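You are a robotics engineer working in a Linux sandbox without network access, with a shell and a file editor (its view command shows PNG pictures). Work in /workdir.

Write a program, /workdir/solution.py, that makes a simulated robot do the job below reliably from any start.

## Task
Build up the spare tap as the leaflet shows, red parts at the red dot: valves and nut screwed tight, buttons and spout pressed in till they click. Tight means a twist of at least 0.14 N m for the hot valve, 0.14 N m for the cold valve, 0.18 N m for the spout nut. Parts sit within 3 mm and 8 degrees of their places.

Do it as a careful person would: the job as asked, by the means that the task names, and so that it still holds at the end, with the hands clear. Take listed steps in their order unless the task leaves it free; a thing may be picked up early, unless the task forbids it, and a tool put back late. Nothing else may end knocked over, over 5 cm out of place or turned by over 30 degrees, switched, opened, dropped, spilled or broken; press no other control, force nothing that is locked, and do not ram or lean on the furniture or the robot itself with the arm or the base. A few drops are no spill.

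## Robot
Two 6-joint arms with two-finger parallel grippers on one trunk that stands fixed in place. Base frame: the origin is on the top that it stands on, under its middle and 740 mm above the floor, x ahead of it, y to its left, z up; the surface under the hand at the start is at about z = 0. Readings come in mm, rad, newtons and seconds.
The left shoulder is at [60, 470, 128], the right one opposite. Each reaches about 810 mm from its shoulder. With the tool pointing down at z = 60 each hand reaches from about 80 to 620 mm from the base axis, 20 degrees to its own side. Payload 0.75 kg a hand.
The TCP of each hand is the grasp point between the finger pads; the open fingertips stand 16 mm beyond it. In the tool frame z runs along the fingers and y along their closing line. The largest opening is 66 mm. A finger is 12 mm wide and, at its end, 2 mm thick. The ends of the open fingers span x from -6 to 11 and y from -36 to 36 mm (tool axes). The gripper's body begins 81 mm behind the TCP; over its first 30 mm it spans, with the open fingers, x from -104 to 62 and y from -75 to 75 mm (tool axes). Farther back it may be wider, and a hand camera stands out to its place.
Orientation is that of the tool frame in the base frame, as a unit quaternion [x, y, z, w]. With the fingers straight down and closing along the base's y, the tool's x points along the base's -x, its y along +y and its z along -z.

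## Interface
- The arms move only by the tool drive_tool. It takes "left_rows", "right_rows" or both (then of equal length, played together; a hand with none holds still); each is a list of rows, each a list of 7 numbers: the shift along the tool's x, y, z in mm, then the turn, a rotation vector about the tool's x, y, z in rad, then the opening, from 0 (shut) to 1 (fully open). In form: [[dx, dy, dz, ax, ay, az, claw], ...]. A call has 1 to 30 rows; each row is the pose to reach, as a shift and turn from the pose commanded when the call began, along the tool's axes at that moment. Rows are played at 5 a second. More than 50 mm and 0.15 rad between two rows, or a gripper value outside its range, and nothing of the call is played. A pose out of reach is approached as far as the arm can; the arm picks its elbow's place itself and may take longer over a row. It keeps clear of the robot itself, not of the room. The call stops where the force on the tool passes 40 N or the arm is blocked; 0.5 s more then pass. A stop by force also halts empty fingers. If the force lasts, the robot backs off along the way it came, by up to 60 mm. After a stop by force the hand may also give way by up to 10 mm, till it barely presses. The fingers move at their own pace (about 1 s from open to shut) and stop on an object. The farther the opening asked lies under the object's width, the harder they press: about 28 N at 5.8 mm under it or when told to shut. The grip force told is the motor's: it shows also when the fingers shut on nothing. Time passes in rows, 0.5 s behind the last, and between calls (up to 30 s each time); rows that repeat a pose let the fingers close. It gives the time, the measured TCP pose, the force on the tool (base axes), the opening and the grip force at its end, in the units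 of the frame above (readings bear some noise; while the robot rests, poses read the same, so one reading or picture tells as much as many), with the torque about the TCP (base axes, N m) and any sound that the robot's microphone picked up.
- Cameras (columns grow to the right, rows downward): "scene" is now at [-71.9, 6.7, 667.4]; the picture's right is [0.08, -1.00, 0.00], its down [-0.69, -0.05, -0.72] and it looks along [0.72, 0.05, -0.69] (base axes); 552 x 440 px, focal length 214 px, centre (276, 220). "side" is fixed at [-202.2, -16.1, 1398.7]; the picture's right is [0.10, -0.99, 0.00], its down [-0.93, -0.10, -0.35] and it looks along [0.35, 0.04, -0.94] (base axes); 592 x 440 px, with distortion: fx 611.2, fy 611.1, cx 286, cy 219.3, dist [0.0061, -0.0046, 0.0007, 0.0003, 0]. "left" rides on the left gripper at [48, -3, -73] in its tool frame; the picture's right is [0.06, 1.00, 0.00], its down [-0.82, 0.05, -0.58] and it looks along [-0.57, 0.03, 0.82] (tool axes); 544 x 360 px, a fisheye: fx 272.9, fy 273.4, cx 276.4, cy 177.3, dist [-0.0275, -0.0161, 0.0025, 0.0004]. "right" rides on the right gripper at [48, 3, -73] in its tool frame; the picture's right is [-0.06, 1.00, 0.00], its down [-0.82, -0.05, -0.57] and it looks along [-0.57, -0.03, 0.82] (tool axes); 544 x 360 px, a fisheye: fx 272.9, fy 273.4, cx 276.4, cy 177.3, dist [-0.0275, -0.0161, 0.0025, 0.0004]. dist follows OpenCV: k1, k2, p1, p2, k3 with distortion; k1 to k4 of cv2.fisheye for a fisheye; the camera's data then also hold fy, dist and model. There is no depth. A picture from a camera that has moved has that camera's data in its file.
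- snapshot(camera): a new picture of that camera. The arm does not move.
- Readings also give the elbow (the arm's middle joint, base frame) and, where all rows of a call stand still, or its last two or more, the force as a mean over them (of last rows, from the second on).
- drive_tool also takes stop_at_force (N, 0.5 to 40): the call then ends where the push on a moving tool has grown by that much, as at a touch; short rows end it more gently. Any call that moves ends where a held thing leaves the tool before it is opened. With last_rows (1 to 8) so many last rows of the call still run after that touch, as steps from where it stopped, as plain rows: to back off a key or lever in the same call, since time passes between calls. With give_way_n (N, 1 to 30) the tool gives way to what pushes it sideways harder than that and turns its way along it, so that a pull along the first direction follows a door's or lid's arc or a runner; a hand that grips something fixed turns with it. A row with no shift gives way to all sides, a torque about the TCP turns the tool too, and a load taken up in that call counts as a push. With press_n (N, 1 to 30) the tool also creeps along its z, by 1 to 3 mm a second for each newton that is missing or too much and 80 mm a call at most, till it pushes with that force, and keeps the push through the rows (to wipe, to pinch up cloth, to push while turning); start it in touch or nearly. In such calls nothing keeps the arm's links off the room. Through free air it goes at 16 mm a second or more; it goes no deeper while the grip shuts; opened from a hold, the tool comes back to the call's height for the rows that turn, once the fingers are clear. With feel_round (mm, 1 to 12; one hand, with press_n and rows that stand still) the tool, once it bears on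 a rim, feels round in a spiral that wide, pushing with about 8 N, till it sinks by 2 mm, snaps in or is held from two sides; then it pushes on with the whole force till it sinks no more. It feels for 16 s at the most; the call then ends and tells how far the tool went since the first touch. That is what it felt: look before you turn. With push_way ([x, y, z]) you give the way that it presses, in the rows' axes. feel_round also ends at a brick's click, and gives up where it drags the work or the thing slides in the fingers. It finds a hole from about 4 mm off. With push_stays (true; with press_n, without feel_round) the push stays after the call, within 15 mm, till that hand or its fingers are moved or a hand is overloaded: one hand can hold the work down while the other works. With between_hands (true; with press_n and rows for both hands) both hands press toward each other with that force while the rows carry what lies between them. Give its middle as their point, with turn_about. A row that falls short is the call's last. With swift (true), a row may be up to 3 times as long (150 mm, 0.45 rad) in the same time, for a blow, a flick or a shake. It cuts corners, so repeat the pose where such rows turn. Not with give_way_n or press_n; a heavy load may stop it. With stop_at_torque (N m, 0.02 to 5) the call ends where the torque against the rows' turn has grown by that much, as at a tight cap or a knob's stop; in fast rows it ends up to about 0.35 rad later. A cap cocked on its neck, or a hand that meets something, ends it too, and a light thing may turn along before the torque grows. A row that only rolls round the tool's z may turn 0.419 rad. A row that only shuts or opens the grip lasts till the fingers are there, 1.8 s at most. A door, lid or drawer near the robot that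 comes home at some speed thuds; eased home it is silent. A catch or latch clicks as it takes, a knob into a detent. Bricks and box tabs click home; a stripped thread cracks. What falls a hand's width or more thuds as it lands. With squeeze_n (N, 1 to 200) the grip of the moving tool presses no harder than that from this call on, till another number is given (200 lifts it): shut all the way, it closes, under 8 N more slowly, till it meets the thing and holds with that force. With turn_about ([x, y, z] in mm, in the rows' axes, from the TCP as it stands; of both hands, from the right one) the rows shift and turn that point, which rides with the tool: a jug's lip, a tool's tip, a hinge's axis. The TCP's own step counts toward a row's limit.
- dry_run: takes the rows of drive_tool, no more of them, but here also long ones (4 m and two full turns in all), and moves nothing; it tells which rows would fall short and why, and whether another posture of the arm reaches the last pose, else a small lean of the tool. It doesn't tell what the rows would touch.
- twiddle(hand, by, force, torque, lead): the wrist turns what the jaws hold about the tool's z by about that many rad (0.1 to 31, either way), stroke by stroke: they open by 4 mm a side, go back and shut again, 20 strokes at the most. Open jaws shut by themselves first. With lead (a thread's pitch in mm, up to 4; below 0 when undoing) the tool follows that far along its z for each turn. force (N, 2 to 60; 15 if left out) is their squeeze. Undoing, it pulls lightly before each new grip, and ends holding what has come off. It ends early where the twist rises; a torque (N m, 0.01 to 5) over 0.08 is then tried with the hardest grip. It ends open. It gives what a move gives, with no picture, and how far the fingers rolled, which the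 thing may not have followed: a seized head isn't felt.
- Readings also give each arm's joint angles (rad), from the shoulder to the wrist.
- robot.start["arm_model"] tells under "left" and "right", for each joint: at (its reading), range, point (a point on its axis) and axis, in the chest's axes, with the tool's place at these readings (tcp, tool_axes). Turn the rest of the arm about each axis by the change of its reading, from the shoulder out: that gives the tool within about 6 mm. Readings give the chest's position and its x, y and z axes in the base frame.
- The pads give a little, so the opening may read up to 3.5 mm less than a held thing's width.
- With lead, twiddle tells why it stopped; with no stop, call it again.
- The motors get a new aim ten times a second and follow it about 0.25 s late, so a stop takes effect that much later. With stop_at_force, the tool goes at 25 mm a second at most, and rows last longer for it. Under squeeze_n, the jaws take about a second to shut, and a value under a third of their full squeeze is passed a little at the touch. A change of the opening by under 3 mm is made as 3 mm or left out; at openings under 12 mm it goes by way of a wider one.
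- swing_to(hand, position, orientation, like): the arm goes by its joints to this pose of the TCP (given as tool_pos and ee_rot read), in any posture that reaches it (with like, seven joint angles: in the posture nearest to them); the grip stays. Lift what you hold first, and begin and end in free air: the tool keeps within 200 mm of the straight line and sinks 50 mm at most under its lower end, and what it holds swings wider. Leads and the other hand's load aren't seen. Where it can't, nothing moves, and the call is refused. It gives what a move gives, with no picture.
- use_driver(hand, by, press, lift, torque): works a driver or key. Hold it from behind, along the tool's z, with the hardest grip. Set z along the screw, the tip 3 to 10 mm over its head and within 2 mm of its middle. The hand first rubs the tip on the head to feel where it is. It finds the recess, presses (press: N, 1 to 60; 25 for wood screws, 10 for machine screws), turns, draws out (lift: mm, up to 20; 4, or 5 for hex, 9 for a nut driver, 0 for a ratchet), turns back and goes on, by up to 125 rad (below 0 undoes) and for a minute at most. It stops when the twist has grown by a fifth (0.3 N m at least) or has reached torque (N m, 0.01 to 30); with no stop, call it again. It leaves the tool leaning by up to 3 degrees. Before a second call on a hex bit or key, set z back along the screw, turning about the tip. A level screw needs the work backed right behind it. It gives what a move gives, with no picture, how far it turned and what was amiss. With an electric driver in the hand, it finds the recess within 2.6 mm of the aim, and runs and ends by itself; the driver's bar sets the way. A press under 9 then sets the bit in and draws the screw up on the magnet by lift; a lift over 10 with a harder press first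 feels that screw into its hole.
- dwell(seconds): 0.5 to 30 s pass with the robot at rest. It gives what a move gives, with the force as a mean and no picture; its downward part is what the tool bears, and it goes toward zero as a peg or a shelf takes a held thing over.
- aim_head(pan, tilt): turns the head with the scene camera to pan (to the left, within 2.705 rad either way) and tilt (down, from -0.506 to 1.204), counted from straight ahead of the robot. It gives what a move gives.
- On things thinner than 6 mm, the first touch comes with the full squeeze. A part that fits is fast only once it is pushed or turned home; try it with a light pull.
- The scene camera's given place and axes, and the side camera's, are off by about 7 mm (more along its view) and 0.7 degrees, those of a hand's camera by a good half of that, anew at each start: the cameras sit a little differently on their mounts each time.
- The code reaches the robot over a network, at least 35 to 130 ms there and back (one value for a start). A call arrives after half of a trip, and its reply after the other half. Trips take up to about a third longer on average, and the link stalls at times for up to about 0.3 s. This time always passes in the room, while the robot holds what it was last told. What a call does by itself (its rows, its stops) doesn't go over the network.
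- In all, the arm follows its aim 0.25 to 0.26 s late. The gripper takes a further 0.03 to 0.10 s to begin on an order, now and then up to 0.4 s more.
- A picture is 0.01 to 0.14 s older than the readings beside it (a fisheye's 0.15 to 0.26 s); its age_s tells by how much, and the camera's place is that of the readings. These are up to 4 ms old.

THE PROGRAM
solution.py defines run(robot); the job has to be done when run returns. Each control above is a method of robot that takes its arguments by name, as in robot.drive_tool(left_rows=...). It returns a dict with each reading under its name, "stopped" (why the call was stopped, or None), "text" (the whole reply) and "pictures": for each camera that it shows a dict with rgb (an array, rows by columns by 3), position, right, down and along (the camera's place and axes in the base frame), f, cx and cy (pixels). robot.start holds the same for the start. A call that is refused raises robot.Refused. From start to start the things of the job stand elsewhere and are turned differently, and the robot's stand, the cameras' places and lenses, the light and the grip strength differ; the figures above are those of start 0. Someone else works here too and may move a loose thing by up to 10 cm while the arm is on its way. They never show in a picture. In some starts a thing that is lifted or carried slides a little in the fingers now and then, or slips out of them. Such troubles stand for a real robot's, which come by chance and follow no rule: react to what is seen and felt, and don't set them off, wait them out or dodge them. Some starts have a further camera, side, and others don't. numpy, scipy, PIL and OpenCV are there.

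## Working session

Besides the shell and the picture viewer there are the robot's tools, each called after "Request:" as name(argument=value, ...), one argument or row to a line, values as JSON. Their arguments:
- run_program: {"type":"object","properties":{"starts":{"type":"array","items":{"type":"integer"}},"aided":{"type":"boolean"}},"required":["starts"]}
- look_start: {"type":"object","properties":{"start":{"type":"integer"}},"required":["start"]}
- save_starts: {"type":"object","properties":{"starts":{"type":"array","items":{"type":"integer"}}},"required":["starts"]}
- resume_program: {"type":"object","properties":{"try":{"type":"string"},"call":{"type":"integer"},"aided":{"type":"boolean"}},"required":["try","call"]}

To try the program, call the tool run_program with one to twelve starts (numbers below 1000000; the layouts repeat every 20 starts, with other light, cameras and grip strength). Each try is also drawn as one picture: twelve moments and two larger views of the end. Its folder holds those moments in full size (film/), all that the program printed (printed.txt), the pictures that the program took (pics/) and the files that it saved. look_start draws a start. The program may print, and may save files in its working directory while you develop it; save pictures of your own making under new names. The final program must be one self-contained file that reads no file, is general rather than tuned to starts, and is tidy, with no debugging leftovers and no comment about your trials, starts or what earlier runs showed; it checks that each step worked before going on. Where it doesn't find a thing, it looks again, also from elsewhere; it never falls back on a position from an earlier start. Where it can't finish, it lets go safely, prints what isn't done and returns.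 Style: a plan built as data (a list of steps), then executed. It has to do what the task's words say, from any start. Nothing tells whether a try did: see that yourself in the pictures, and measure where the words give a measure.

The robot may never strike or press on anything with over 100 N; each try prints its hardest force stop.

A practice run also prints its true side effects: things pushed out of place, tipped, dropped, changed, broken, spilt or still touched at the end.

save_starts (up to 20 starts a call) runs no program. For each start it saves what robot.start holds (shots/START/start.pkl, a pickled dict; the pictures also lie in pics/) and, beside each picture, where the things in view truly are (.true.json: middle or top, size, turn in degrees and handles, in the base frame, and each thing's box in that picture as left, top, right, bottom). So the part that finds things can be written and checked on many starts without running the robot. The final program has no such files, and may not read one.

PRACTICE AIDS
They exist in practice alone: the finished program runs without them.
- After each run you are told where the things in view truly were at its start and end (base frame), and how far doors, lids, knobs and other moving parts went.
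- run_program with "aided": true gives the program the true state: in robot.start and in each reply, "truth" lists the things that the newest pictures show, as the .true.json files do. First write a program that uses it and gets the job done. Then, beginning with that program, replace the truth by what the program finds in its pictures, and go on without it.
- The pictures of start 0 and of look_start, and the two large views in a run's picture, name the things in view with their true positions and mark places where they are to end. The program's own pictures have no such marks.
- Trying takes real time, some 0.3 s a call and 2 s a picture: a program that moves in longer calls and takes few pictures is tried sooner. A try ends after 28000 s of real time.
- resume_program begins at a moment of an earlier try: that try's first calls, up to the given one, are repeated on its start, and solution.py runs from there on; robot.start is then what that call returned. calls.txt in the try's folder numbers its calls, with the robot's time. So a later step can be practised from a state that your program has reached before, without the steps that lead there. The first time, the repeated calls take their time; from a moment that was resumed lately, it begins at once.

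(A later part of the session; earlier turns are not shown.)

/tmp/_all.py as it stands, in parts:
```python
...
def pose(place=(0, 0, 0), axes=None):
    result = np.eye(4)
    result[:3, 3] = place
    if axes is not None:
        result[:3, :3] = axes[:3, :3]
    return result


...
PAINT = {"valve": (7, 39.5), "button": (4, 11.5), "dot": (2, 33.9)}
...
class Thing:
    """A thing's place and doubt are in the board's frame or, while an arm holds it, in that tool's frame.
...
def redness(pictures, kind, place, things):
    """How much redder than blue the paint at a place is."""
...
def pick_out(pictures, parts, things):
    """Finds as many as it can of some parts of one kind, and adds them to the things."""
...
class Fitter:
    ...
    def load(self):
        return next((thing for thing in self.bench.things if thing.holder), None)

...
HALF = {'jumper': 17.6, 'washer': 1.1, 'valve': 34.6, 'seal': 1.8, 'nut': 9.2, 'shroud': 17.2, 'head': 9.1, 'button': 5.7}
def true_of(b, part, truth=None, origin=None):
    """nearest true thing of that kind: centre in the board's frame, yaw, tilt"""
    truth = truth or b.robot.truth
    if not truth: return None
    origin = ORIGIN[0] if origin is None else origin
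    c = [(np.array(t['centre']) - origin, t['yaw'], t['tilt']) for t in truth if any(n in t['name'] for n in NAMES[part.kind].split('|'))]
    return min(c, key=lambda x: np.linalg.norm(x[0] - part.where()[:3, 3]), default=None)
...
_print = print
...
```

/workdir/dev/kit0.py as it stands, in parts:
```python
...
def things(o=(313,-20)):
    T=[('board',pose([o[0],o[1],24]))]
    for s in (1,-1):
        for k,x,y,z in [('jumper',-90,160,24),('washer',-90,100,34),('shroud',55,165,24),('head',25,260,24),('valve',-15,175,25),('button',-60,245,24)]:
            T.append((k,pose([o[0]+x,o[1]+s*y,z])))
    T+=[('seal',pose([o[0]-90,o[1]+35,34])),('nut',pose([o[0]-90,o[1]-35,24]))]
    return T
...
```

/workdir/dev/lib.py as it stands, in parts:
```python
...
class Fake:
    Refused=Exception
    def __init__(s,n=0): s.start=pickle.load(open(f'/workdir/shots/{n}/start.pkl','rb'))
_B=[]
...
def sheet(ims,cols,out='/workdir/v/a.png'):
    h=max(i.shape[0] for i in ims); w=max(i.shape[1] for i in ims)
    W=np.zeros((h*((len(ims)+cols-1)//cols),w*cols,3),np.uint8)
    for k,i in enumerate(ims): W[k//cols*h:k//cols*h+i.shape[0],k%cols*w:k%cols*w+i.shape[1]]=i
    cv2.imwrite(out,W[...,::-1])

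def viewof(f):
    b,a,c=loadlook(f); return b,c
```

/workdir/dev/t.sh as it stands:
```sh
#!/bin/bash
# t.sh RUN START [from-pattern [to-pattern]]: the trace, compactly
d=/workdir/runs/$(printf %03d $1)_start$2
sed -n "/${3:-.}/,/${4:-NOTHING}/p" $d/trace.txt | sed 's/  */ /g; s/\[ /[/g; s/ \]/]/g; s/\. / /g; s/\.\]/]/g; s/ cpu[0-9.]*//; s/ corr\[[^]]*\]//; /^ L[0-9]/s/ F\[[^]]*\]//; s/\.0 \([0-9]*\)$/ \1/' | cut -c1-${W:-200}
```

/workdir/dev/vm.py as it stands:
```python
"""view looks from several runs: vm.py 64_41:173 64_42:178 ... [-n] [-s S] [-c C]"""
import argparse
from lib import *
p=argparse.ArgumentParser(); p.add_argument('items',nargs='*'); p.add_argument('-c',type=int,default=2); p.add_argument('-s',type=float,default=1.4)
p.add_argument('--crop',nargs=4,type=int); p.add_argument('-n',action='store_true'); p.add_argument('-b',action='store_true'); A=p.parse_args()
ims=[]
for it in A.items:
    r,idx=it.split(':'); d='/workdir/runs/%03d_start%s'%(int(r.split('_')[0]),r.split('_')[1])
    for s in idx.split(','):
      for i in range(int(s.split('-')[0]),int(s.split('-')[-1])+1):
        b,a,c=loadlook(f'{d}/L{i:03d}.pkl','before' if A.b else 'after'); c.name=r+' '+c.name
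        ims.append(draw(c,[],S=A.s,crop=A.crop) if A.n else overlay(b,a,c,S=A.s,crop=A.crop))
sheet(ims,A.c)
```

View /workdir/v/a.png

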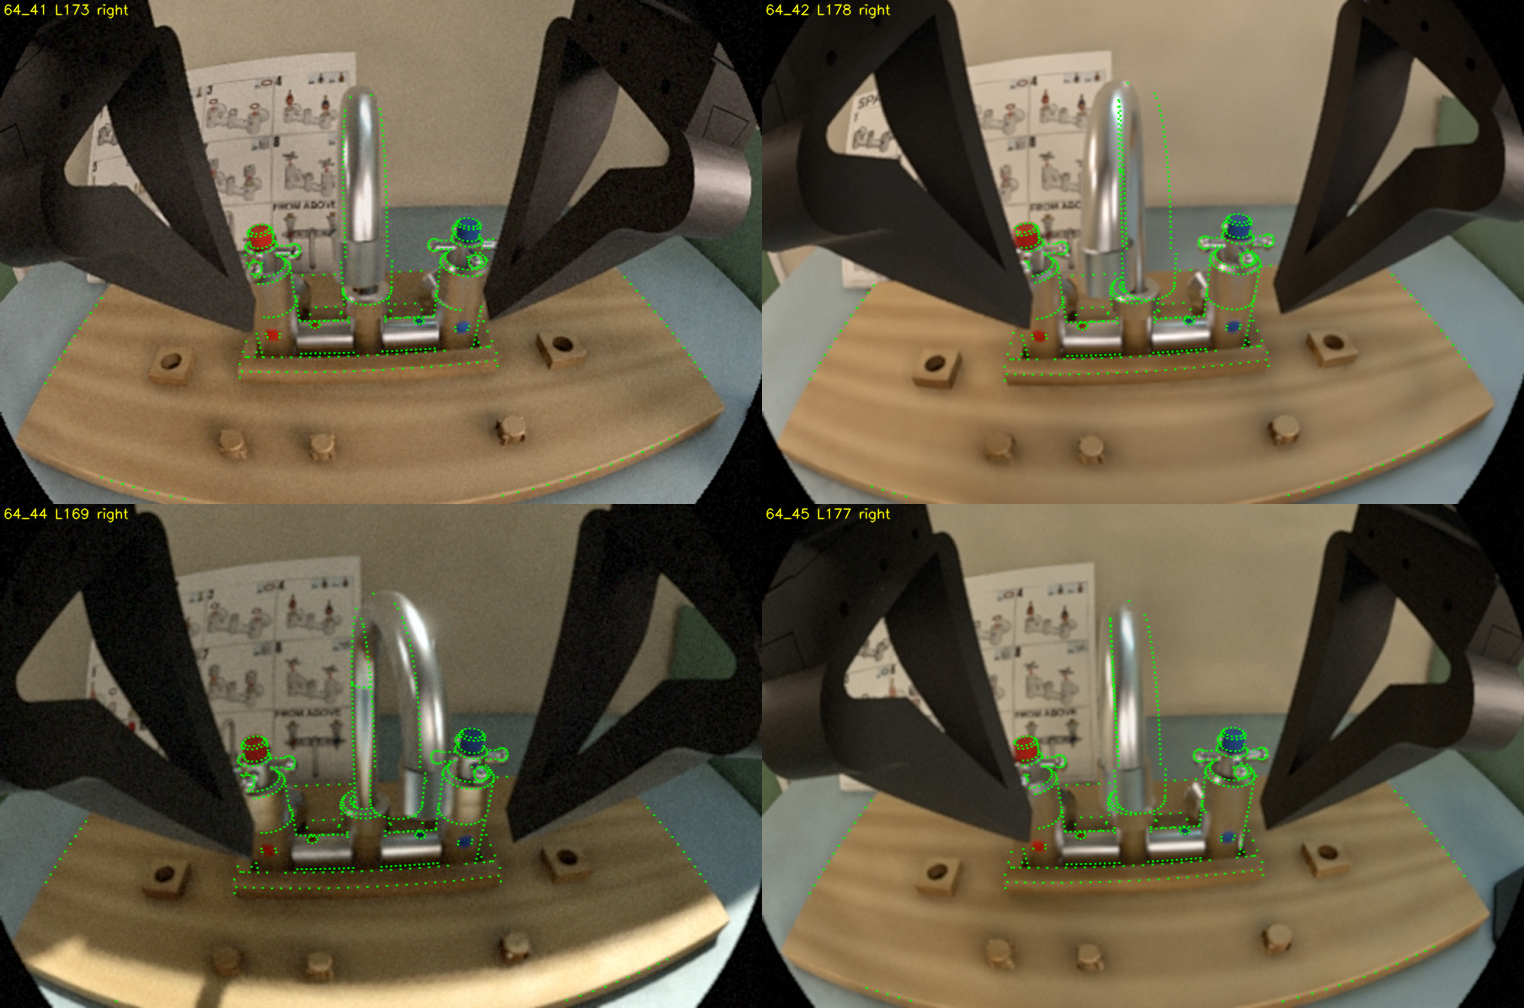

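```bash
cd /workdir && cat src/f_room.py src/g_finding.py
```

```text
# ---------------------------------------------------------------------------
# Room to move in
# ---------------------------------------------------------------------------

TIP = 15.8  # the fingertips' place along the tool's z
PALM = [box(-24, 24, -77, 77, -101, -77), box(-122, 15, -27, 27, -140, -88),
        box(15, 63, -12, 12, -93, -68), box(-42, 42, -42, 42, -225, -133)]
FINGER = Block([(x, y, TIP) for x in (-3, 9.5) for y in (0, 2.5)]
               + [(x, y, z) for x in (-30, 30) for y in (4, 33) for z in (-42, -77)])
ROOMY = 15.0  # mm of gap that leave nothing to wish for
CROSSING = 85.0  # mm over the board at which fingertips and loads cross it


def hand_gaps(points, opening):
    """How far points of the tool's frame are from each block of the palm and, last, from the fingers."""
    beside = np.c_[points[:, 0], abs(points[:, 1]) - opening / 2, points[:, 2]]
    return np.array([block.gaps(points) for block in PALM] + [FINGER.gaps(beside)])


def fingertips(opening):
    return np.array([(x, side * (opening / 2 + 2), TIP) for x in (-3, 9.5) for side in (1, -1)])


class Room:
    """What a hand and its load have to keep clear of: the things, the board, and the leaflet's place behind it."""

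    def __init__(self, things, arm, but=None):
        clouds = [apply(thing.place, thing.skin) for thing in things if not thing.holder and thing is not but]
        self.points, self.firsts = np.concatenate(clouds), np.cumsum([0] + [len(cloud) for cloud in clouds[:-1]])
        self.tree = cKDTree(self.points)
        self.arm = arm
        self.ends = np.concatenate([fingertips(0), *(apply(thing.place, thing.skin) for thing in things if thing.holder is arm)])

    def gaps(self, tool, opening):
        gaps = hand_gaps(apply(inverse(tool), self.points), opening)
        x, _, z = apply(tool, np.concatenate([block.corners for block in PALM])).T
        load = self.tree.query(apply(tool, self.ends), distance_upper_bound=ROOMY)[0].min()
        return np.r_[z.min(), (160 + 0.3 * z - x).min(), np.minimum.reduceat(gaps, self.firsts, axis=1).ravel(), load]

    def crowding(self, tool, opening):
        """A cost for little room. The fingers and the load are watched, and need less of it."""
        palm, watched = np.split(self.gaps(tool, opening), [-1 - len(self.firsts)])
        return (np.maximum(np.r_[ROOMY - palm, 4 - watched], 0) ** 2).sum() if palm.min() > 1 else np.inf

    def snags(self, tool, width, opening):
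        """How many points of things the fingers meet as they close."""
        points = apply(inverse(tool), self.points)
        return (hand_gaps(points, np.clip(2 * abs(points[:, 1]), width, opening))[-1] < 0.7).sum()

    def awkwardness(self, tools, opening):
        """A cost for working at these poses: little room, a leaning hand, a stretched arm or a twisted wrist."""
        postures = [self.arm.posture(tool) for tool in tools]
        if any(joints is None for joints in postures) or (abs(np.diff(postures, axis=0)) > 1.5).any():
            return np.inf
        return (max(self.crowding(tool, opening) for tool in tools) + 100 * angle_between(tools[0][:3, 2], -Z)
                + max(4 * joints[5] ** 2 + 40 * max(1.4 - joints[2], 0) ** 2 for joints in postures))

    def lowest(self, tool):
        return apply(tool, self.ends)[:, 2].min()

    def above(self, tool, height):
        """The pose straight above where the lowest point has this height, or as near to that as the arm reaches."""
        rise = max(height - self.lowest(tool), 0)
        while rise > 0 and self.arm.posture(raised(tool, rise)) is None:
            rise -= 8
        return raised(tool, max(rise, 0))

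    def route(self, goal, opening, pace):
        """Joint angles that lead up, across and down to the goal, as low as there is room; None if there is none."""
        arm, start, routes = self.arm, self.arm.tool(), []
        least = min(self.gaps(start, opening).min(), self.gaps(goal, opening).min(), ROOMY) - 2
        for height in np.arange(CROSSING, 300, 25):
            rising, top = arm.path([self.above(start, height)], pace), arm.posture(self.above(goal, height))
            sinking = None if top is None else arm.path([goal], pace, top)
            if rising and sinking:
                path = rising + arm.sweep(rising[-1], top, 1.2 * pace, 0.13) + sinking
                routes.append((min(self.gaps(arm.calibration.tool(arm, joints), opening).min() for joints in path), path))
                if routes[-1][0] > least:
                    break
        gap, path = max(routes, key=lambda route: route[0], default=(-np.inf, None))
        return path if gap >= min(least, 4) else None


# ---------------------------------------------------------------------------
# Finding parts anywhere on the board
# ---------------------------------------------------------------------------

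YAWS = np.radians(np.arange(0, 360, 15))
TILE = 56.0
TILES = TILE * np.array([(x, y, 0) for x in np.arange(-2, 3) for y in np.arange(-5.5, 6)])
OVERVIEW, CLOSE_UP = (-25, 0, 229), (-40, 0, 60)  # from what is looked at to the hand
ROUND = np.array([(x, side * y, 0) for side in (1, -1) for x, y in ((-20, 60), (65, 165), (-62, 165), (0, 260))])
FINDING_ORDER = ["shroud", "head", "nut", "valve", "seal", "washer", "jumper", "button", "spout"]  # look-alikes last


def rough_doubt(kind):
    """The spout may lean in its stand."""
    return spread([2, 2, 0.2], [2.5, 2.5, 4], about=150 * Z) if kind == "spout" else spread([2, 2, 0.2], [0.1, 0.1, 4])


def guesses(pictures, part, rests):
    """For each tile of the board, the place where the pictures' edges look most like the part; the best first."""
    spout = part.kind == "spout"
    solids, pitch, blur, spacing = (part.solids[1:], 4, 3, 0.025) if spout else (part.solids, 2, 1.5, 0.012)
    span = np.arange(-TILE / 2, TILE / 2, pitch)
    steps = np.array([(x, y, 0, 0, 0, 0) for x in span for y in span])
    found = []
    for place in (pose(tile) @ rest for tile in TILES for rest in rests):
        scores = np.zeros(len(steps))
        for picture, rows in showings(pictures, solids, place, (), spacing):
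            scores += np.maximum(sweep([(picture, rows)], place[:3, 3], steps, blur), 0) ** 2 * len(rows)
        found.append((scores.max(), stepped(place, steps[scores.argmax()])))
    return [place for _, place in sorted(found, key=lambda guess: -guess[0])]


def evidence(find):
    return max(find.match, 0) ** 2 * find.samples


def scenery_of(things):
    return [(thing.solids, thing.place) for thing in things]


def weigh(pictures, part, place, things):
    """Fits the part near a place in each picture by itself, and tells how well they show it."""
    finds = [locate([picture], part.solids, place, rough_doubt(part.kind), scenery_of(things)) for picture in pictures]
    places, matches, samples, _ = zip(*finds)
    step = np.average([step_to(place, fitted) for fitted in places], 0, [evidence(find) + 1e-9 for find in finds])
    return Find(stepped(place, step), np.dot(matches, samples) / (sum(samples) + 8), sum(samples), rough_doubt(part.kind) / 3)


def redness(pictures, kind, place, things):
    """How much redder than blue the paint at a place is."""
    radius, height = PAINT[kind]
    ring = apply(place, np.c_[radius * np.cos(YAWS), radius * np.sin(YAWS), np.full(len(YAWS), height)])
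    tones = [picture.sample(picture.pixels(ring)[None])[0][in_sight(picture, ring + Z, scenery_of(things))]
             for picture in pictures]
    return np.median(np.concatenate([np.zeros((1, 3)), *tones]) @ [0, 0.5, 1 / 0.7])


def colour_at(pictures, kind, place, things):
    if kind in PAINT:
        return "red" if redness(pictures, kind, place, things) > 0.4 else "blue"


def rests(part):
    """The poses in which a part may be resting, at the board's origin."""
    rest = STANDS[part.kind].rest if part.kind in STANDS else 0
    yaws = {"head": YAWS[:6], "spout": YAWS}.get(part.kind, [0])
    return [pose(height * Z, rot(yaw * Z)) for height in ([rest, 0] if rest > 2 else [rest]) for yaw in yaws]


def pick_out(pictures, parts, things):
    """Finds as many as it can of some parts of one kind, and adds them to the things."""
    def taken(place):
        skins = np.concatenate([apply(thing.place, thing.skin) for thing in things])
        skins = skins[(skins[:, 2] > 1) & (skins[:, 2] < 70)]
        return np.linalg.norm(skins[:, :2] - place[:2, 3], axis=1).min() < 8

    kind, finds = parts[0].kind, []
    for place in guesses(pictures, parts[0], rests(parts[0])):
        if len(finds) < 10 and not taken(place) and all(abs(step_to(place, find.place)).max() > 4 for find in finds):
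            finds.append(weigh(pictures, parts[0], place, things))
    for find in sorted(finds, key=evidence, reverse=True):
        colour = colour_at(pictures, kind, find.place, things)
        part = next((part for part in parts if part not in things and part.colour == colour), None)
        if part and find.match > FAIR_MATCH - 0.01 and not taken(find.place):
            part.place = part.home = weigh(pictures, part, find.place, things).place
            part.doubt = find.doubt
            things.append(part)
            if kind in STANDS and part.place[2, 3] > STANDS[kind].rest - 2:
                part.stand = Thing(f"{kind} stand", pose(part.place[:3, 3] * [1, 1, 0]), spread(1, 1))
                things.append(part.stand)


# ---------------------------------------------------------------------------
# Finding a part that has got away, however it lies: by what is new in the pictures
# ---------------------------------------------------------------------------

CELL, CORNER, CELLS = 4.0, np.array([-260, -440, -23]), np.array([120, 220, 46])


def discount(picture, things):
    """Makes little of what is new in a picture where these things account for it."""
    eye, rays = picture.eye[:3, 3], picture.rays(np.indices(picture.rgb.shape[1::-1]).T)
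    covered = np.zeros(picture.change.shape, np.uint8)
    for thing in things:
        covered |= hidden_by(thing.solids, thing.place, eye, eye + 900 * rays.reshape(-1, 3)).reshape(covered.shape)
    picture.change[cv2.dilate(covered, np.ones((5, 5))) > 0] *= 0.4


def novelty(pictures, points, scenery):
    """For each point, the sum of how new it looks in the pictures that show it, and their number."""
    seen = np.array([in_sight(picture, points, scenery) for picture in pictures])
    change = np.array([picture.change[picture.nearest(picture.pixels(points))] for picture in pictures])
    return (seen * change).sum(0), seen.sum(0)


def unlikeness(part, a, b):
    """How far apart two places of a part are, in mm, where a turn about its axis counts only if it shows."""
    size = np.ptp(part.skin, axis=0)
    marks = [0 * Z, size[2] * Z] + [-size[0] * X] * (part.kind == "spout")
    turn = wrap(heading((inverse(a) @ b)[:3, 0]), np.pi / 2) * (part.kind == "head")
    return max(np.linalg.norm(apply(a, marks) - apply(b, marks), axis=1).max(),
               size[1] / 2 * max(abs(turn), np.linalg.norm(np.cross(a[:3, 2], b[:3, 2]))))


def distinct(part, places, apart, most):
    chosen = []
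    for place in places:
        if len(chosen) < most and all(unlikeness(part, place, other) > apart for other in chosen):
            chosen.append(place)
    return chosen


def new_lumps(pictures, scenery, size):
    """Lumps of space, up to a size, that look new from all sides. Each is a grid of how new its cells look."""
    points = CORNER + CELL * np.indices(CELLS).reshape(3, -1).T
    hints = sum(picture.change[picture.nearest(picture.pixels(points))] for picture in pictures) > 0.5
    total, count = novelty(pictures, points[hints], scenery)
    space = np.zeros(CELLS)
    space.flat[hints] = total / (count + 1)
    for _ in range(4):
        peak = points[gaussian_filter(space ** 4, 0.7).argmax()]
        distance = np.linalg.norm(points - peak, axis=1).reshape(CELLS)
        yield space * (distance < size)
        space[distance < 0.8 * size] = 0


def filling_places(part, lump, chance):
    """Places at which the part lies most within a lump; the best first."""
    skin, weights = chance.permutation(part.skin)[:80] - part.middle, lump.ravel() ** 4 + 1e-12
    turns = Rotation.from_quat(chance.standard_normal((6000, 4)) * chance.choice([[1, 1, 1, 1], [0, 0, 1, 1]], 6000))
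    cells = np.transpose(np.unravel_index(chance.choice(lump.size, 6000, p=weights / weights.sum()), CELLS))
    middles, scores = CORNER + CELL * cells - turns.apply(chance.choice(skin, 6000)), np.zeros(6000)
    for reach in np.linspace(1, 0.2, 12):
        new_turns = Rotation.from_rotvec(chance.normal(0, 0.2 * reach, middles.shape)) * turns
        new_middles = middles + chance.normal(0, 4 * reach, middles.shape)
        cells = (skin @ new_turns.inv().as_matrix() + new_middles[:, None] - CORNER) / CELL
        new_scores = map_coordinates(lump, cells.T, order=1).mean(0)
        better = new_scores > scores
        turns[better], middles[better], scores[better] = new_turns[better], new_middles[better], new_scores[better]
        kept = np.argsort(-scores)[:int(0.85 * len(scores))]
        turns, middles, scores = turns[kept], middles[kept], scores[kept]
    return [pose(middle, axes) @ pose(-part.middle) for middle, axes in zip(middles, turns.as_matrix())]


def laid_down(part, place):
    """The place where the part comes to rest on the board or the table, if it turns but little."""
    faces = ConvexHull(part.skin - part.middle).equations
    normals, middle = faces[:, :3] @ place[:3, :3].T, apply(place, part.middle)
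    normal = normals[np.argmax(faces[:, 3] - 200 * np.maximum(normals[:, 2], -0.92))]
    place = nudge(np.r_[0, 0, 0, rotvec(turn_onto(normal, -Z))], middle) @ place
    return raised(place, (0 if (abs(middle[:2]) < BOARD).all() else TABLE) - apply(place, part.skin)[:, 2].min())


def flipped(part, place):
    return place @ pose(part.skin[:, 2].max() * Z, rot(np.pi * X))


def fits_near(pictures, part, places, scenery):
    """Fits the part near each place, both freely and at rest on the ground, which counts for more; the best first."""
    def fit(place, shift, turn):
        return locate(pictures, part.solids, place, spread(shift, turn, place[:3, :3] @ part.middle), scenery)

    rough = sorted((fit(place, 2.5, 8) for place in places), key=evidence, reverse=True)
    places = distinct(part, [find.place for find in rough], 4, 8)
    places = places[:3] + [flipped(part, place) for place in places[:3]] + places[3:]
    free = [fit(place, 1, 4) for place in places]
    places = distinct(part, [laid_down(part, place) for place in places if apply(place, part.skin)[:, 2].min() < 12], 4, 8)
    laid = [fit(place, [2.5, 2.5, 0.2], [0.2, 0.2, 6]) for place in places]
    return sorted(free + [find._replace(samples=1.4 * find.samples) for find in laid], key=evidence, reverse=True)


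def leads(pictures, part, seat, scenery, chance):
    """Lists of places at which the part may be: each in a new lump, at its seat or at its home; the best list first."""
    lumps = new_lumps(pictures, scenery, np.linalg.norm(np.ptp(part.skin, axis=0)) + 10)
    found = []
    for places in [[part.home], [seat], *(distinct(part, filling_places(part, lump, chance), 8, 24) for lump in lumps)]:
        finds = fits_near(pictures, part, places, scenery)
        total, count = novelty(pictures, apply(finds[0].place, part.skin), scenery)
        new = 0.8 if places[0] is part.home else total.sum() / (count.sum() + 1)
        if new > 0.25:
            found.append((evidence(finds[0]) * new ** 2, [find.place for find in finds] + places))
    return [places for _, places in sorted(found, key=lambda lead: -lead[0])]
```

```bash
cd /workdir/dev && export OMP_NUM_THREADS=1 OPENBLAS_NUM_THREADS=1 && W=120 ./t.sh 64 46 | grep " L" | head -12; python3 vm.py 64_46:2-9 -n -s 0.9 -c 3
```

```text
 L0 l c0 m0.20
 L1 r c0 m0.18
 L2 r c3 m0.19
 L3 r c5 m0.20
 L4 r c7 m0.20
 L5 r c9 m0.17
 L6 l c13 m0.21
 L7 l c15 m0.22
 L8 l c17 m0.24
 L9 l c19 m0.20
 L10 l c21 m0.22
 L11 l c23 m0.25
```

View /workdir/v/a.png

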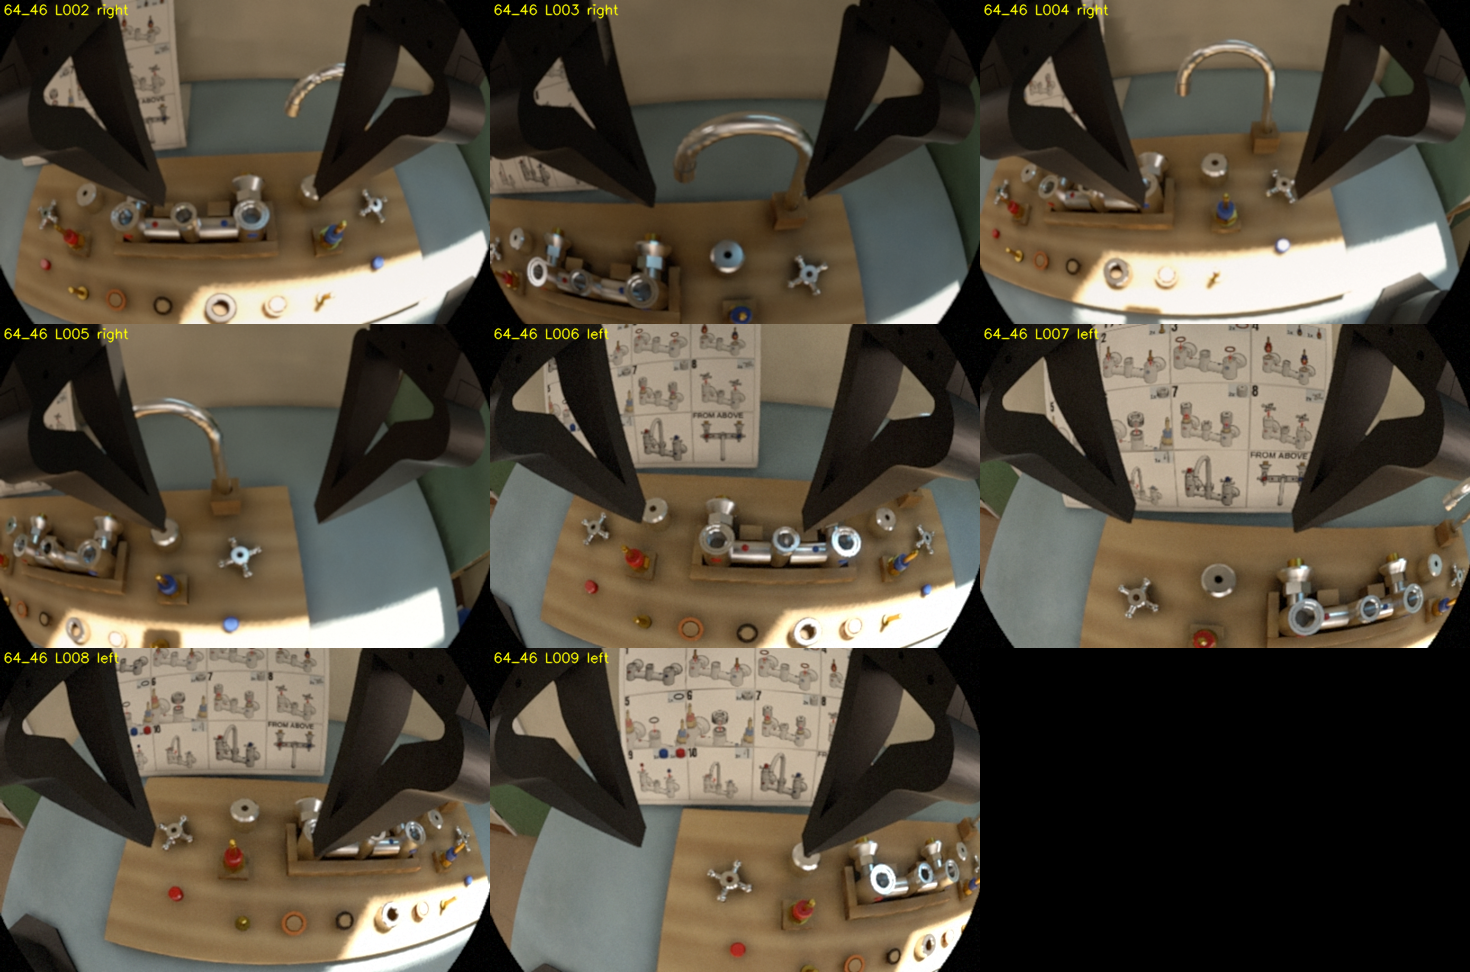

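```bash
cd /workdir/dev && export OMP_NUM_THREADS=1 OPENBLAS_NUM_THREADS=1 && cat f1.py; ls ../runs | grep -c . ; ls ../runs | grep "^049" | tr '\n' ' '; ls ../shots | tr '\n' ' '
```

```text
from lib import *
for s in sys.argv[1:]:
    views=[]
    for i in (2,3,4,5):
        b,v=viewof(f'/workdir/runs/049_start{s}/L{i:03d}.pkl'); views.append(v)
    truth=pickle.load(open(f'/workdir/runs/049_start{s}/truth.pkl','rb')); o=v.rec['origin']; out=[]; t0=time.time()
    for kind,cols in [('shroud',[None]*2),('head',[None]*2),('nut',[None]),('valve',['red','blue']),('seal',[None]),('washer',[None]*2),('jumper',[None]*2),('button',['red','blue']),('spout',[None])]:
        parts=[Thing(kind,colour=c) for c in cols]; pick_out(views,parts,b.things)
        for p in parts:
            if p not in b.things: out.append(f'{kind} MISSING'); continue
            t=true_of(b,p,truth,o); d=t[0]-Z*HALF.get(kind,0)-p.place[:3,3]
            out.append(f'{kind[:3]}{np.hypot(*d[:2]):.1f},{d[2]:.0f}'+(f' {p.colour}{redness(views,kind,p.place,b.things[:2]):.1f}' if p.colour else '') if kind!='spout' else f'spout{p.place[:3,3]}{np.degrees(rotvec(p.place))}')
    print(s,f'{time.time()-t0:.0f}s',*out,'dots',[redness(views,'dot',b.body.place@pose([0,y,0]),b.things).round(1) for y in (43,-43)])
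99
049_start1 049_start10 049_start11 049_start19 049_start3 049_start8 0 1 10 11 12 13 14 15 16 17 18 19 2 3 4 5 6 7 8 9 
```

```bash
cd /workdir/dev && export OMP_NUM_THREADS=1 OPENBLAS_NUM_THREADS=1 && cat > f2.py <<'E'
"""survey offline: f2.py 64_46 ... ; prints match and error for each part"""
from lib import *
import lib
_w=weigh; W=[]
def weigh2(*a):
    r=_w(*a); W.append(r); return r
lib.weigh=weigh2
for s in sys.argv[1:]:
    views=[]; d='/workdir/runs/%03d_start%s'%(int(s.split('_')[0]),s.split('_')[1])
    for i in range(2,10):
        b,v=viewof(f'{d}/L{i:03d}.pkl'); views.append(v)
    truth=sum((v.rec['truth'] for v in views),[]); o=v.rec['origin']; out=[]; t0=time.time()
    for kind,cols in [('shroud',[None]*2),('head',[None]*2),('nut',[None]),('valve',['red','blue']),('seal',[None]),('washer',[None]*2),('jumper',[None]*2),('button',['red','blue']),('spout',[None])]:
        if os.environ.get('K') and kind not in os.environ['K']: continue
        W.clear(); parts=[Thing(kind,colour=c) for c in cols]; pick_out(views,parts,b.things); line=[]
        for f in sorted(W[:10],key=evidence,reverse=True)[:len(cols)+2]:
            t=true_of(b,Thing(kind,f.place),truth,o); e=t[0]-Z*HALF.get(kind,0)-f.place[:3,3]
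            line.append(f'm{f.match:.2f}/{f.samples} e{np.hypot(*e[:2]):.0f},{e[2]:.0f}'+(f' r{redness(views,kind,f.place,b.things[:2]):.1f}' if kind in PAINT else ''))
        lib._print(s,kind,sum(p in b.things for p in parts),'of',len(parts),'|',' | '.join(line))
    lib._print(s,f'{time.time()-t0:.0f}s','dots',[redness(views,'dot',b.body.place@pose([0,y,0]),b.things).round(1) for y in (43,-43)])
E
python3 f2.py 64_46 & python3 f2.py 64_44; wait
```

```text
64_44 shroud 2 of 2 | m0.27/315 e1,-0 | m0.29/251 e1,-0 | m0.07/375 e76,-0 | m0.07/262 e203,-0
64_44 head 2 of 2 | m0.29/426 e0,-0 | m0.27/482 e1,-0 | m0.09/256 e264,-0 | m0.09/255 e268,-0
64_44 nut 1 of 1 | m0.22/364 e0,-0 | m0.21/367 e1,-0 | m0.14/383 e135,-0
64_44 valve 2 of 2 | m0.20/265 e1,0 r1.4 | m0.16/239 e1,0 r-0.7 | m0.08/237 e6,0 r-0.5 | m0.07/222 e108,0 r0.8
64_44 seal 1 of 1 | m0.23/145 e0,0 | m0.14/144 e4,10 | m0.30/22 e70,0
64_44 washer 2 of 2 | m0.12/234 e0,-0 | m0.12/210 e0,-0 | m0.10/230 e1,10 | m0.08/192 e143,-0
64_44 jumper 2 of 2 | m0.24/156 e0,0 | m0.22/147 e0,0 | m0.17/145 e90,0 | m0.13/156 e91,0
64_44 button 2 of 2 | m0.33/82 e0,0 r1.7 | m0.27/80 e1,0 r-0.9 | m0.12/54 e78,0 r0.7 | m0.10/43 e86,0 r0.6
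64_44 spout 1 of 1 | m0.17/527 e56,92 | m0.28/145 e480,92 | m0.25/122 e389,92
64_44 74s dots [np.float64(1.0), np.float64(-0.6)]
64_46 shroud 2 of 2 | m0.25/372 e1,-0 | m0.25/338 e1,-0 | m0.22/338 e1,-0 | m0.09/386 e76,-0
64_46 head 2 of 2 | m0.27/516 e0,-0 | m0.26/488 e1,-0 | m0.07/515 e21,-0 | m0.07/512 e22,-0
64_46 nut 1 of 1 | m0.17/421 e0,-0 | m0.11/398 e135,-0 | m0.09/399 e136,-0
64_46 valve 2 of 2 | m0.21/270 e1,0 r1.4 | m0.15/266 e1,0 r-0.5 | m0.10/267 e5,0 r-0.3 | m0.09/224 e110,0 r0.1
64_46 seal 1 of 1 | m0.24/160 e1,0 | m0.15/115 e283,10 | m0.12/154 e5,10
64_46 washer 2 of 2 | m0.16/233 e5,10 | m0.13/243 e0,-0 | m0.12/234 e2,10 | m0.09/245 e2,-0
64_46 jumper 2 of 2 | m0.23/166 e0,0 | m0.15/162 e90,0 | m0.13/169 e6,0 | m0.11/151 e89,0
64_46 button 1 of 2 | m0.24/85 e1,0 r-0.6 | m0.09/121 e229,0 r0.4 | m0.10/83 e87,0 r0.2 | m0.07/107 e73,0 r0.0
64_46 spout 1 of 1 | m0.17/480 e55,92 | m0.12/532 e56,92 | m0.20/128 e251,92
64_46 78s dots [np.float64(1.0), np.float64(-0.5)]
```

Request:
save_starts(
  starts=[100,101,102,103,104,105,106,107,108,109,110,111,112,113,114,115,116,117,118,119],
)

```text
shots/100: start.pkl, pics/000_scene.true.json, pics/000_right.true.json, pics/000_left.true.json, pics/000_side.true.json
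shots/101: start.pkl, pics/000_scene.true.json, pics/000_right.true.json, pics/000_left.true.json, pics/000_side.true.json
shots/102: start.pkl, pics/000_scene.true.json, pics/000_right.true.json, pics/000_left.true.json, pics/000_side.true.json
shots/103: start.pkl, pics/000_scene.true.json, pics/000_right.true.json, pics/000_left.true.json, pics/000_side.true.json
shots/104: start.pkl, pics/000_scene.true.json, pics/000_right.true.json, pics/000_left.true.json, pics/000_side.true.json
shots/105: start.pkl, pics/000_scene.true.json, pics/000_right.true.json, pics/000_left.true.json, pics/000_side.true.json
shots/106: start.pkl, pics/000_scene.true.json, pics/000_right.true.json, pics/000_left.true.json, pics/000_side.true.json
shots/107: start.pkl, pics/000_scene.true.json, pics/000_right.true.json, pics/000_left.true.json, pics/000_side.true.json
shots/108: start.pkl, pics/000_scene.true.json, pics/000_right.true.json, pics/000_left.true.json, pics/000_side.true.json
shots/109: start.pkl, pics/000_scene.true.json, pics/000_right.true.json, pics/000_left.true.json, pics/000_side.true.json
shots/110: start.pkl, pics/000_scene.true.json, pics/000_right.true.json, pics/000_left.true.json, pics/000_side.true.json
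shots/111: start.pkl, pics/000_scene.true.json, pics/000_right.true.json, pics/000_left.true.json, pics/000_side.true.json
shots/112: start.pkl, pics/000_scene.true.json, pics/000_right.true.json, pics/000_left.true.json, pics/000_side.true.json
shots/113: start.pkl, pics/000_scene.true.json, pics/000_right.true.json, pics/000_left.true.json, pics/000_side.true.json
shots/114: start.pkl, pics/000_scene.true.json, pics/000_right.true.json, pics/000_left.true.json, pics/000_side.true.json
shots/115: start.pkl, pics/000_scene.true.json, pics/000_right.true.json, pics/000_left.true.json, pics/000_side.true.json
shots/116: start.pkl, pics/000_scene.true.json, pics/000_right.true.json, pics/000_left.true.json, pics/000_side.true.json
shots/117: start.pkl, pics/000_scene.true.json, pics/000_right.true.json, pics/000_left.true.json, pics/000_side.true.json
shots/118: start.pkl, pics/000_scene.true.json, pics/000_right.true.json, pics/000_left.true.json, pics/000_side.true.json
shots/119: start.pkl, pics/000_scene.true.json, pics/000_right.true.json, pics/000_left.true.json, pics/000_side.true.json
```

```bash
cd /workdir/dev && export OMP_NUM_THREADS=1 OPENBLAS_NUM_THREADS=1 && python3 - <<'E'
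from lib import *
ims=[]
for n in list(range(20))+list(range(100,120)):
    s=pickle.load(open(f'/workdir/shots/{n}/start.pkl','rb'))['pictures']['scene']['rgb']
    im=cv2.resize(np.ascontiguousarray(s[170:370,130:450]),None,fx=0.6,fy=0.6,interpolation=cv2.INTER_AREA); cv2.putText(im,str(n),(3,14),0,0.45,(255,255,0),1); ims.append(im)
sheet(ims,8)
E
```

```text
(no output)
```

View /workdir/v/a.png

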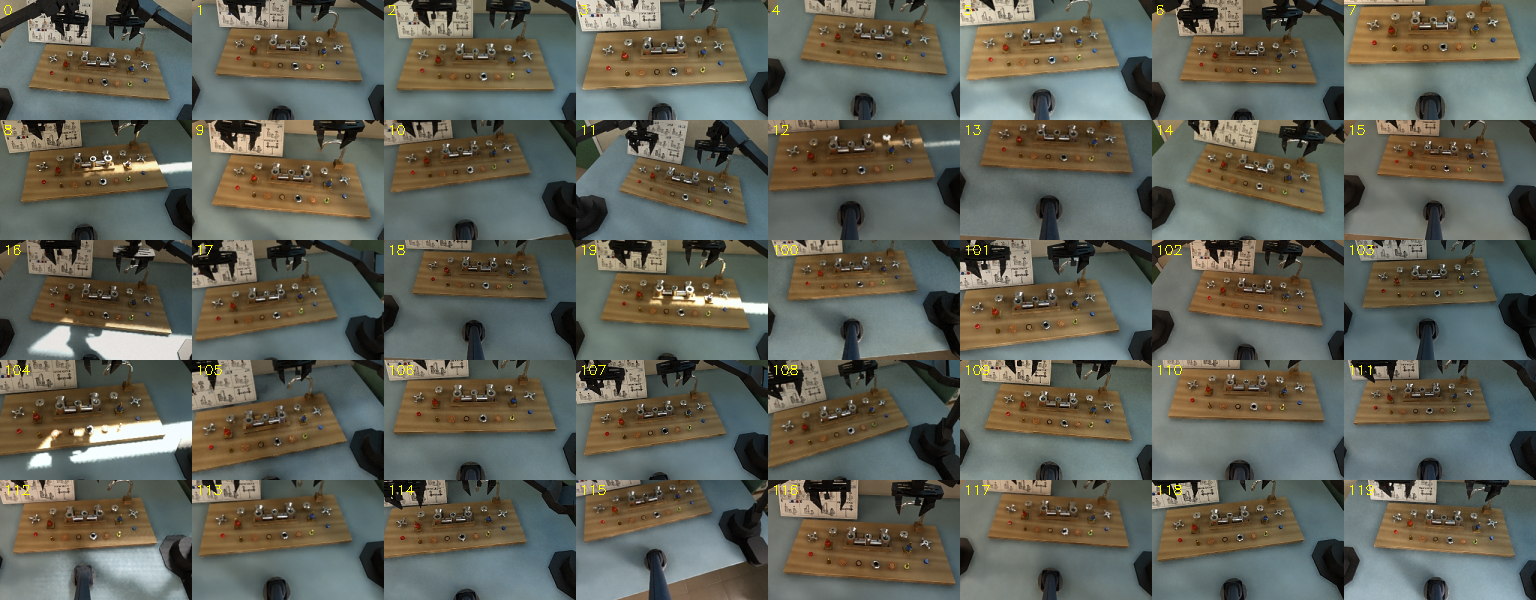

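```bash
cd /workdir/dev && export OMP_NUM_THREADS=1 OPENBLAS_NUM_THREADS=1 && cat vp.py; W=150 ./t.sh 64 40 "STEP 1 " "STEP 2 " | grep -v "travel\|peck\|trim" | head -20 ; W=150 ./t.sh 64 40 "STEP 6 " "STEP 7 " | grep -v "travel\|peck\|trim" | head -40
```

```text
from lib import *
def crops(specs,R=32,S=4,cols=6):
    ims=[]
    for run,idx,p in specs:
        for i in idx:
            b,c=viewof(f'/workdir/runs/{run}/L{i:03d}.pkl'); u=c.pixels(np.array([p],float))[0]; r=R*140/np.linalg.norm(c.eye[:3,3]-p)
            if not c.inside(u): continue
            M=np.array([[R*S/r,0,R*S-u[0]*R*S/r],[0,R*S/r,R*S-u[1]*R*S/r]]); im=cv2.warpAffine((255*(c.rgb/255.)**0.8).astype(np.uint8),M,(2*R*S,2*R*S),flags=cv2.INTER_CUBIC)
            im=np.ascontiguousarray(im[::-1,::-1]); cv2.putText(im,f'{run[-2:]} {i}',(3,14),0,0.45,(255,255,0),1,cv2.LINE_AA); ims.append(im)
    sheet(ims,cols)
if __name__=='__main__': exec(sys.argv[1])
STEP 1 jumper into the cold port
 choose_hand 0 right lean0 spare20 own0
 L18 r c42 m0.19 | jumper m0.01/80 at[-89.7 -159.3 -0] tilt[0 -0] yaw-0 true[5 -127 0.4] -85 0
PRINT jumper into the cold port: the jumper isn't where it was
checkpoint 1_1 after call 42
 jaws 26.5 -> 27.1 grip 0.0
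 L19 r c48 m0.22 | jumper m0.00/0 at[-89.7 -159.3 -0] tilt[0 -0] yaw-0 true[5 -127 0.4] -85 0
 L20 r c50 m0.24 | jumper m0.00/0 at[-89.7 -159.3 -0] tilt[0 -0] yaw-0 true[5 -127 0.4] -85 0
 L21 r c52 m0.23 | jumper m0.00/0 at[-89.7 -159.3 -0] tilt[0 -0] yaw-0 true[5 -127 0.4] -85 0
 L22 r c54 m0.22 | jumper m0.00/0 at[-89.7 -159.3 -0] tilt[0 -0] yaw-0 true[5 -127 0.4] -85 0
 L23 l c57 m0.24 | jumper m0.00/0 at[-89.7 -159.3 -0] tilt[0 -0] yaw-0 true[5 -127 0.4] -85 0
 L24 l c59 m0.26 | jumper m0.00/0 at[-89.7 -159.3 -0] tilt[0 -0] yaw-0 true[5 -127 0.4] -85 0
 L25 l c61 m0.25 | jumper m0.00/0 at[-89.7 -159.3 -0] tilt[0 -0] yaw-0 true[5 -127 0.4] -85 0
 L26 l c63 m0.25 | jumper m0.00/0 at[-89.7 -159.3 -0] tilt[0 -0] yaw-0 true[5 -127 0.4] -85 0
 L27 r c66 m0.29 | jumper m0.00/0 at[4.4 -126.9 -0] tilt[-0 0] yaw-42 true[5 -127 0.4] -85 0
 L28 r c68 m0.28 | jumper m0.00/0 at[4.4 -126.9 -0] tilt[-0 0] yaw-42 true[5 -127 0.4] -85 0
 L29 r c70 m0.23 | jumper m0.00/0 at[4.4 -126.9 -0] tilt[-0 0] yaw-42 true[5 -127 0.4] -85 0
 inspect True jumper at[4.6 -126.8 17.6] tilt0 m0.29/290 true(array([5., -127., 18]), -85.0, 0)
 choose_hand 1 right lean0 spare20 own0
 L30 r c72 m0.25 | jumper m0.30/80 at[4.8 -127.1 0] tilt[0 0] yaw-42 true[5 -127 0.4] -85 0
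STEP 6 seal onto the middle port
 choose_hand 4 right lean0 spare20 own0
 L105 r c333 m0.27 | seal m0.32/75 at[-90.4 35.1 9.9] tilt[0 -0.1] yaw-0 true[-90 35 10.2] -90 0
 L106 r c335 m0.25 | seal m0.25/96 at[-90.5 35.1 9.9] tilt[-0 -0.2] yaw-0 true[-90 35 10.2] -90 0
 jaws 0 -> 23.7 grip 4.7
 L107 r c340 m0.24 | seal m0.20/76 at[-90.8 35.2 10] tilt[-0.1 -0.3] yaw-0 true[-90 35 10.2] -90 1
 L108 r c342 m0.24 | seal m0.27/91 at[-90.6 36.2 37.5] tilt[-0.3 -0.7] yaw-0 hand[1.7 0 13.5] true[-90 36 37.2] -90 1
 L109 r c344 m0.29 | seal m0.23/91 at[12.7 -1.5 79.7] tilt[-0.2 -0.3] yaw-15 hand[1.8 0 13.4] true[13 -1 79.2] -105 1
 L110 r c346 m0.29 | seal m0.20/91 at[10.6 -0.2 73.8] tilt[-0.5 -0.5] yaw-15 hand[1.8 0 13.4] true[11 0 73.2] -105 1
 L111 r c348 m0.30 | seal m0.17/91 at[9.3 -0.8 67.9] tilt[-0.1 -0.3] yaw-15 hand[1.8 0 13.2] true[10 -1 67.2] -105 2
 L112 r c352 m0.30 | seal m0.15/91 at[10.5 -0.1 67.8] tilt[-0.3 -0.1] yaw-15 hand[1.8 0 13.2] true[11 0 67.2] -105 2
 L113 r c355 m0.26 | seal m0.17/82 at[10.7 0.9 62.4] tilt[-0.7 -0.5] yaw-0 true[11 0 63.2] -106 0
 L114 r c357 m0.24 | seal m0.11/85 at[10.2 0.7 63] tilt[0.3 -1] yaw-0 true[11 0 63.2] -106 0
 L115 r c359 m0.24 | seal m0.20/101 at[10 -0 64.9] tilt[-0.4 -0.2] yaw-0 true[11 0 63.2] -106 0
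 jaws 25.0 -> 28.6 grip 6.2
 L116 r c367 m0.24 | seal m0.18/83 at[11.3 0 62.4] tilt[-0.8 0.1] yaw-0 true[11 0 63.2] -105 0
 L117 r c369 m0.25 | seal m0.15/85 at[10.6 0.2 63] tilt[-0.9 -0.3] yaw-0 true[11 0 63.2] -105 0
 L118 r c371 m0.25 | seal m0.16/101 at[10.5 -0.2 64.7] tilt[0.4 -0.6] yaw-0 true[11 0 63.2] -105 0
 jaws 25.0 -> 29.0 grip 4.2
 L119 r c379 m0.24 | seal m0.12/83 at[9.1 0.5 62.4] tilt[0.2 -0.6] yaw-0 true[10 0 63.2] -105 0
 L120 r c381 m0.22 | seal m0.07/85 at[9.1 0.5 62.4] tilt[0.2 -0.6] yaw-0 true[10 0 63.2] -105 0
PRINT seal onto the middle port: the seal isn't where it was
checkpoint 6_3 after call 381
 jaws 38.0 -> 38.0 grip 0.0
 L121 r c388 m0.22 | seal m0.00/0 at[9.1 0.5 62.4] tilt[0.2 -0.6] yaw-0 true[10 0 63.2] -105 0
 L122 r c390 m0.23 | seal m0.00/0 at[9.1 0.5 62.4] tilt[0.2 -0.6] yaw-0 true[10 0 63.2] -105 0
 L123 r c392 m0.24 | seal m0.00/0 at[9.1 0.5 62.4] tilt[0.2 -0.6] yaw-0 true[10 0 63.2] -105 0
 L124 r c394 m0.23 | seal m0.00/0 at[9.1 0.5 62.4] tilt[0.2 -0.6] yaw-0 true[10 0 63.2] -105 0
 L125 l c398 m0.23 | seal m0.00/0 at[9.1 0.5 62.4] tilt[0.2 -0.6] yaw-0 true[10 0 63.2] -105 0
 L126 l c400 m0.25 | seal m0.00/0 at[9.1 0.5 62.4] tilt[0.2 -0.6] yaw-0 true[10 0 63.2] -105 0
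 L127 l c402 m0.28 | seal m0.00/0 at[9.1 0.5 62.4] tilt[0.2 -0.6] yaw-0 true[10 0 63.2] -105 0
 L128 l c404 m0.26 | seal m0.00/0 at[9.1 0.5 62.4] tilt[0.2 -0.6] yaw-0 true[10 0 63.2] -105 0
 L129 r c407 m0.24 | seal m0.00/0 at[10.9 -0 66.5] tilt[1.9 2] yaw-159 true[10 0 63.2] -105 0
 L130 r c409 m0.23 | seal m0.00/0 at[10.9 -0 66.5] tilt[1.9 2] yaw-159 true[10 0 63.2] -105 0
 L131 r c411 m0.24 | seal m0.00/0 at[10.9 -0 66.5] tilt[1.9 2] yaw-159 true[10 0 63.2] -105 0
 inspect True seal at[10.3 0.1 65.4] tilt3 m0.19/177 true(array([10., 0., 65]), -105.0, 0)
 L132 r c412 m0.23 | seal m0.16/65 at[10.1 0.5 62.4] tilt[-0.9 -0.7] yaw-0 true[10 0 63.2] -105 0
 L133 r c414 m0.25 | seal m0.13/87 at[10.2 0.1 62.7] tilt[-1.6 -0.6] yaw-0 true[10 0 63.2] -105 0
checkpoint 7 after call 414
STEP 7 spout nut screwed tight
```

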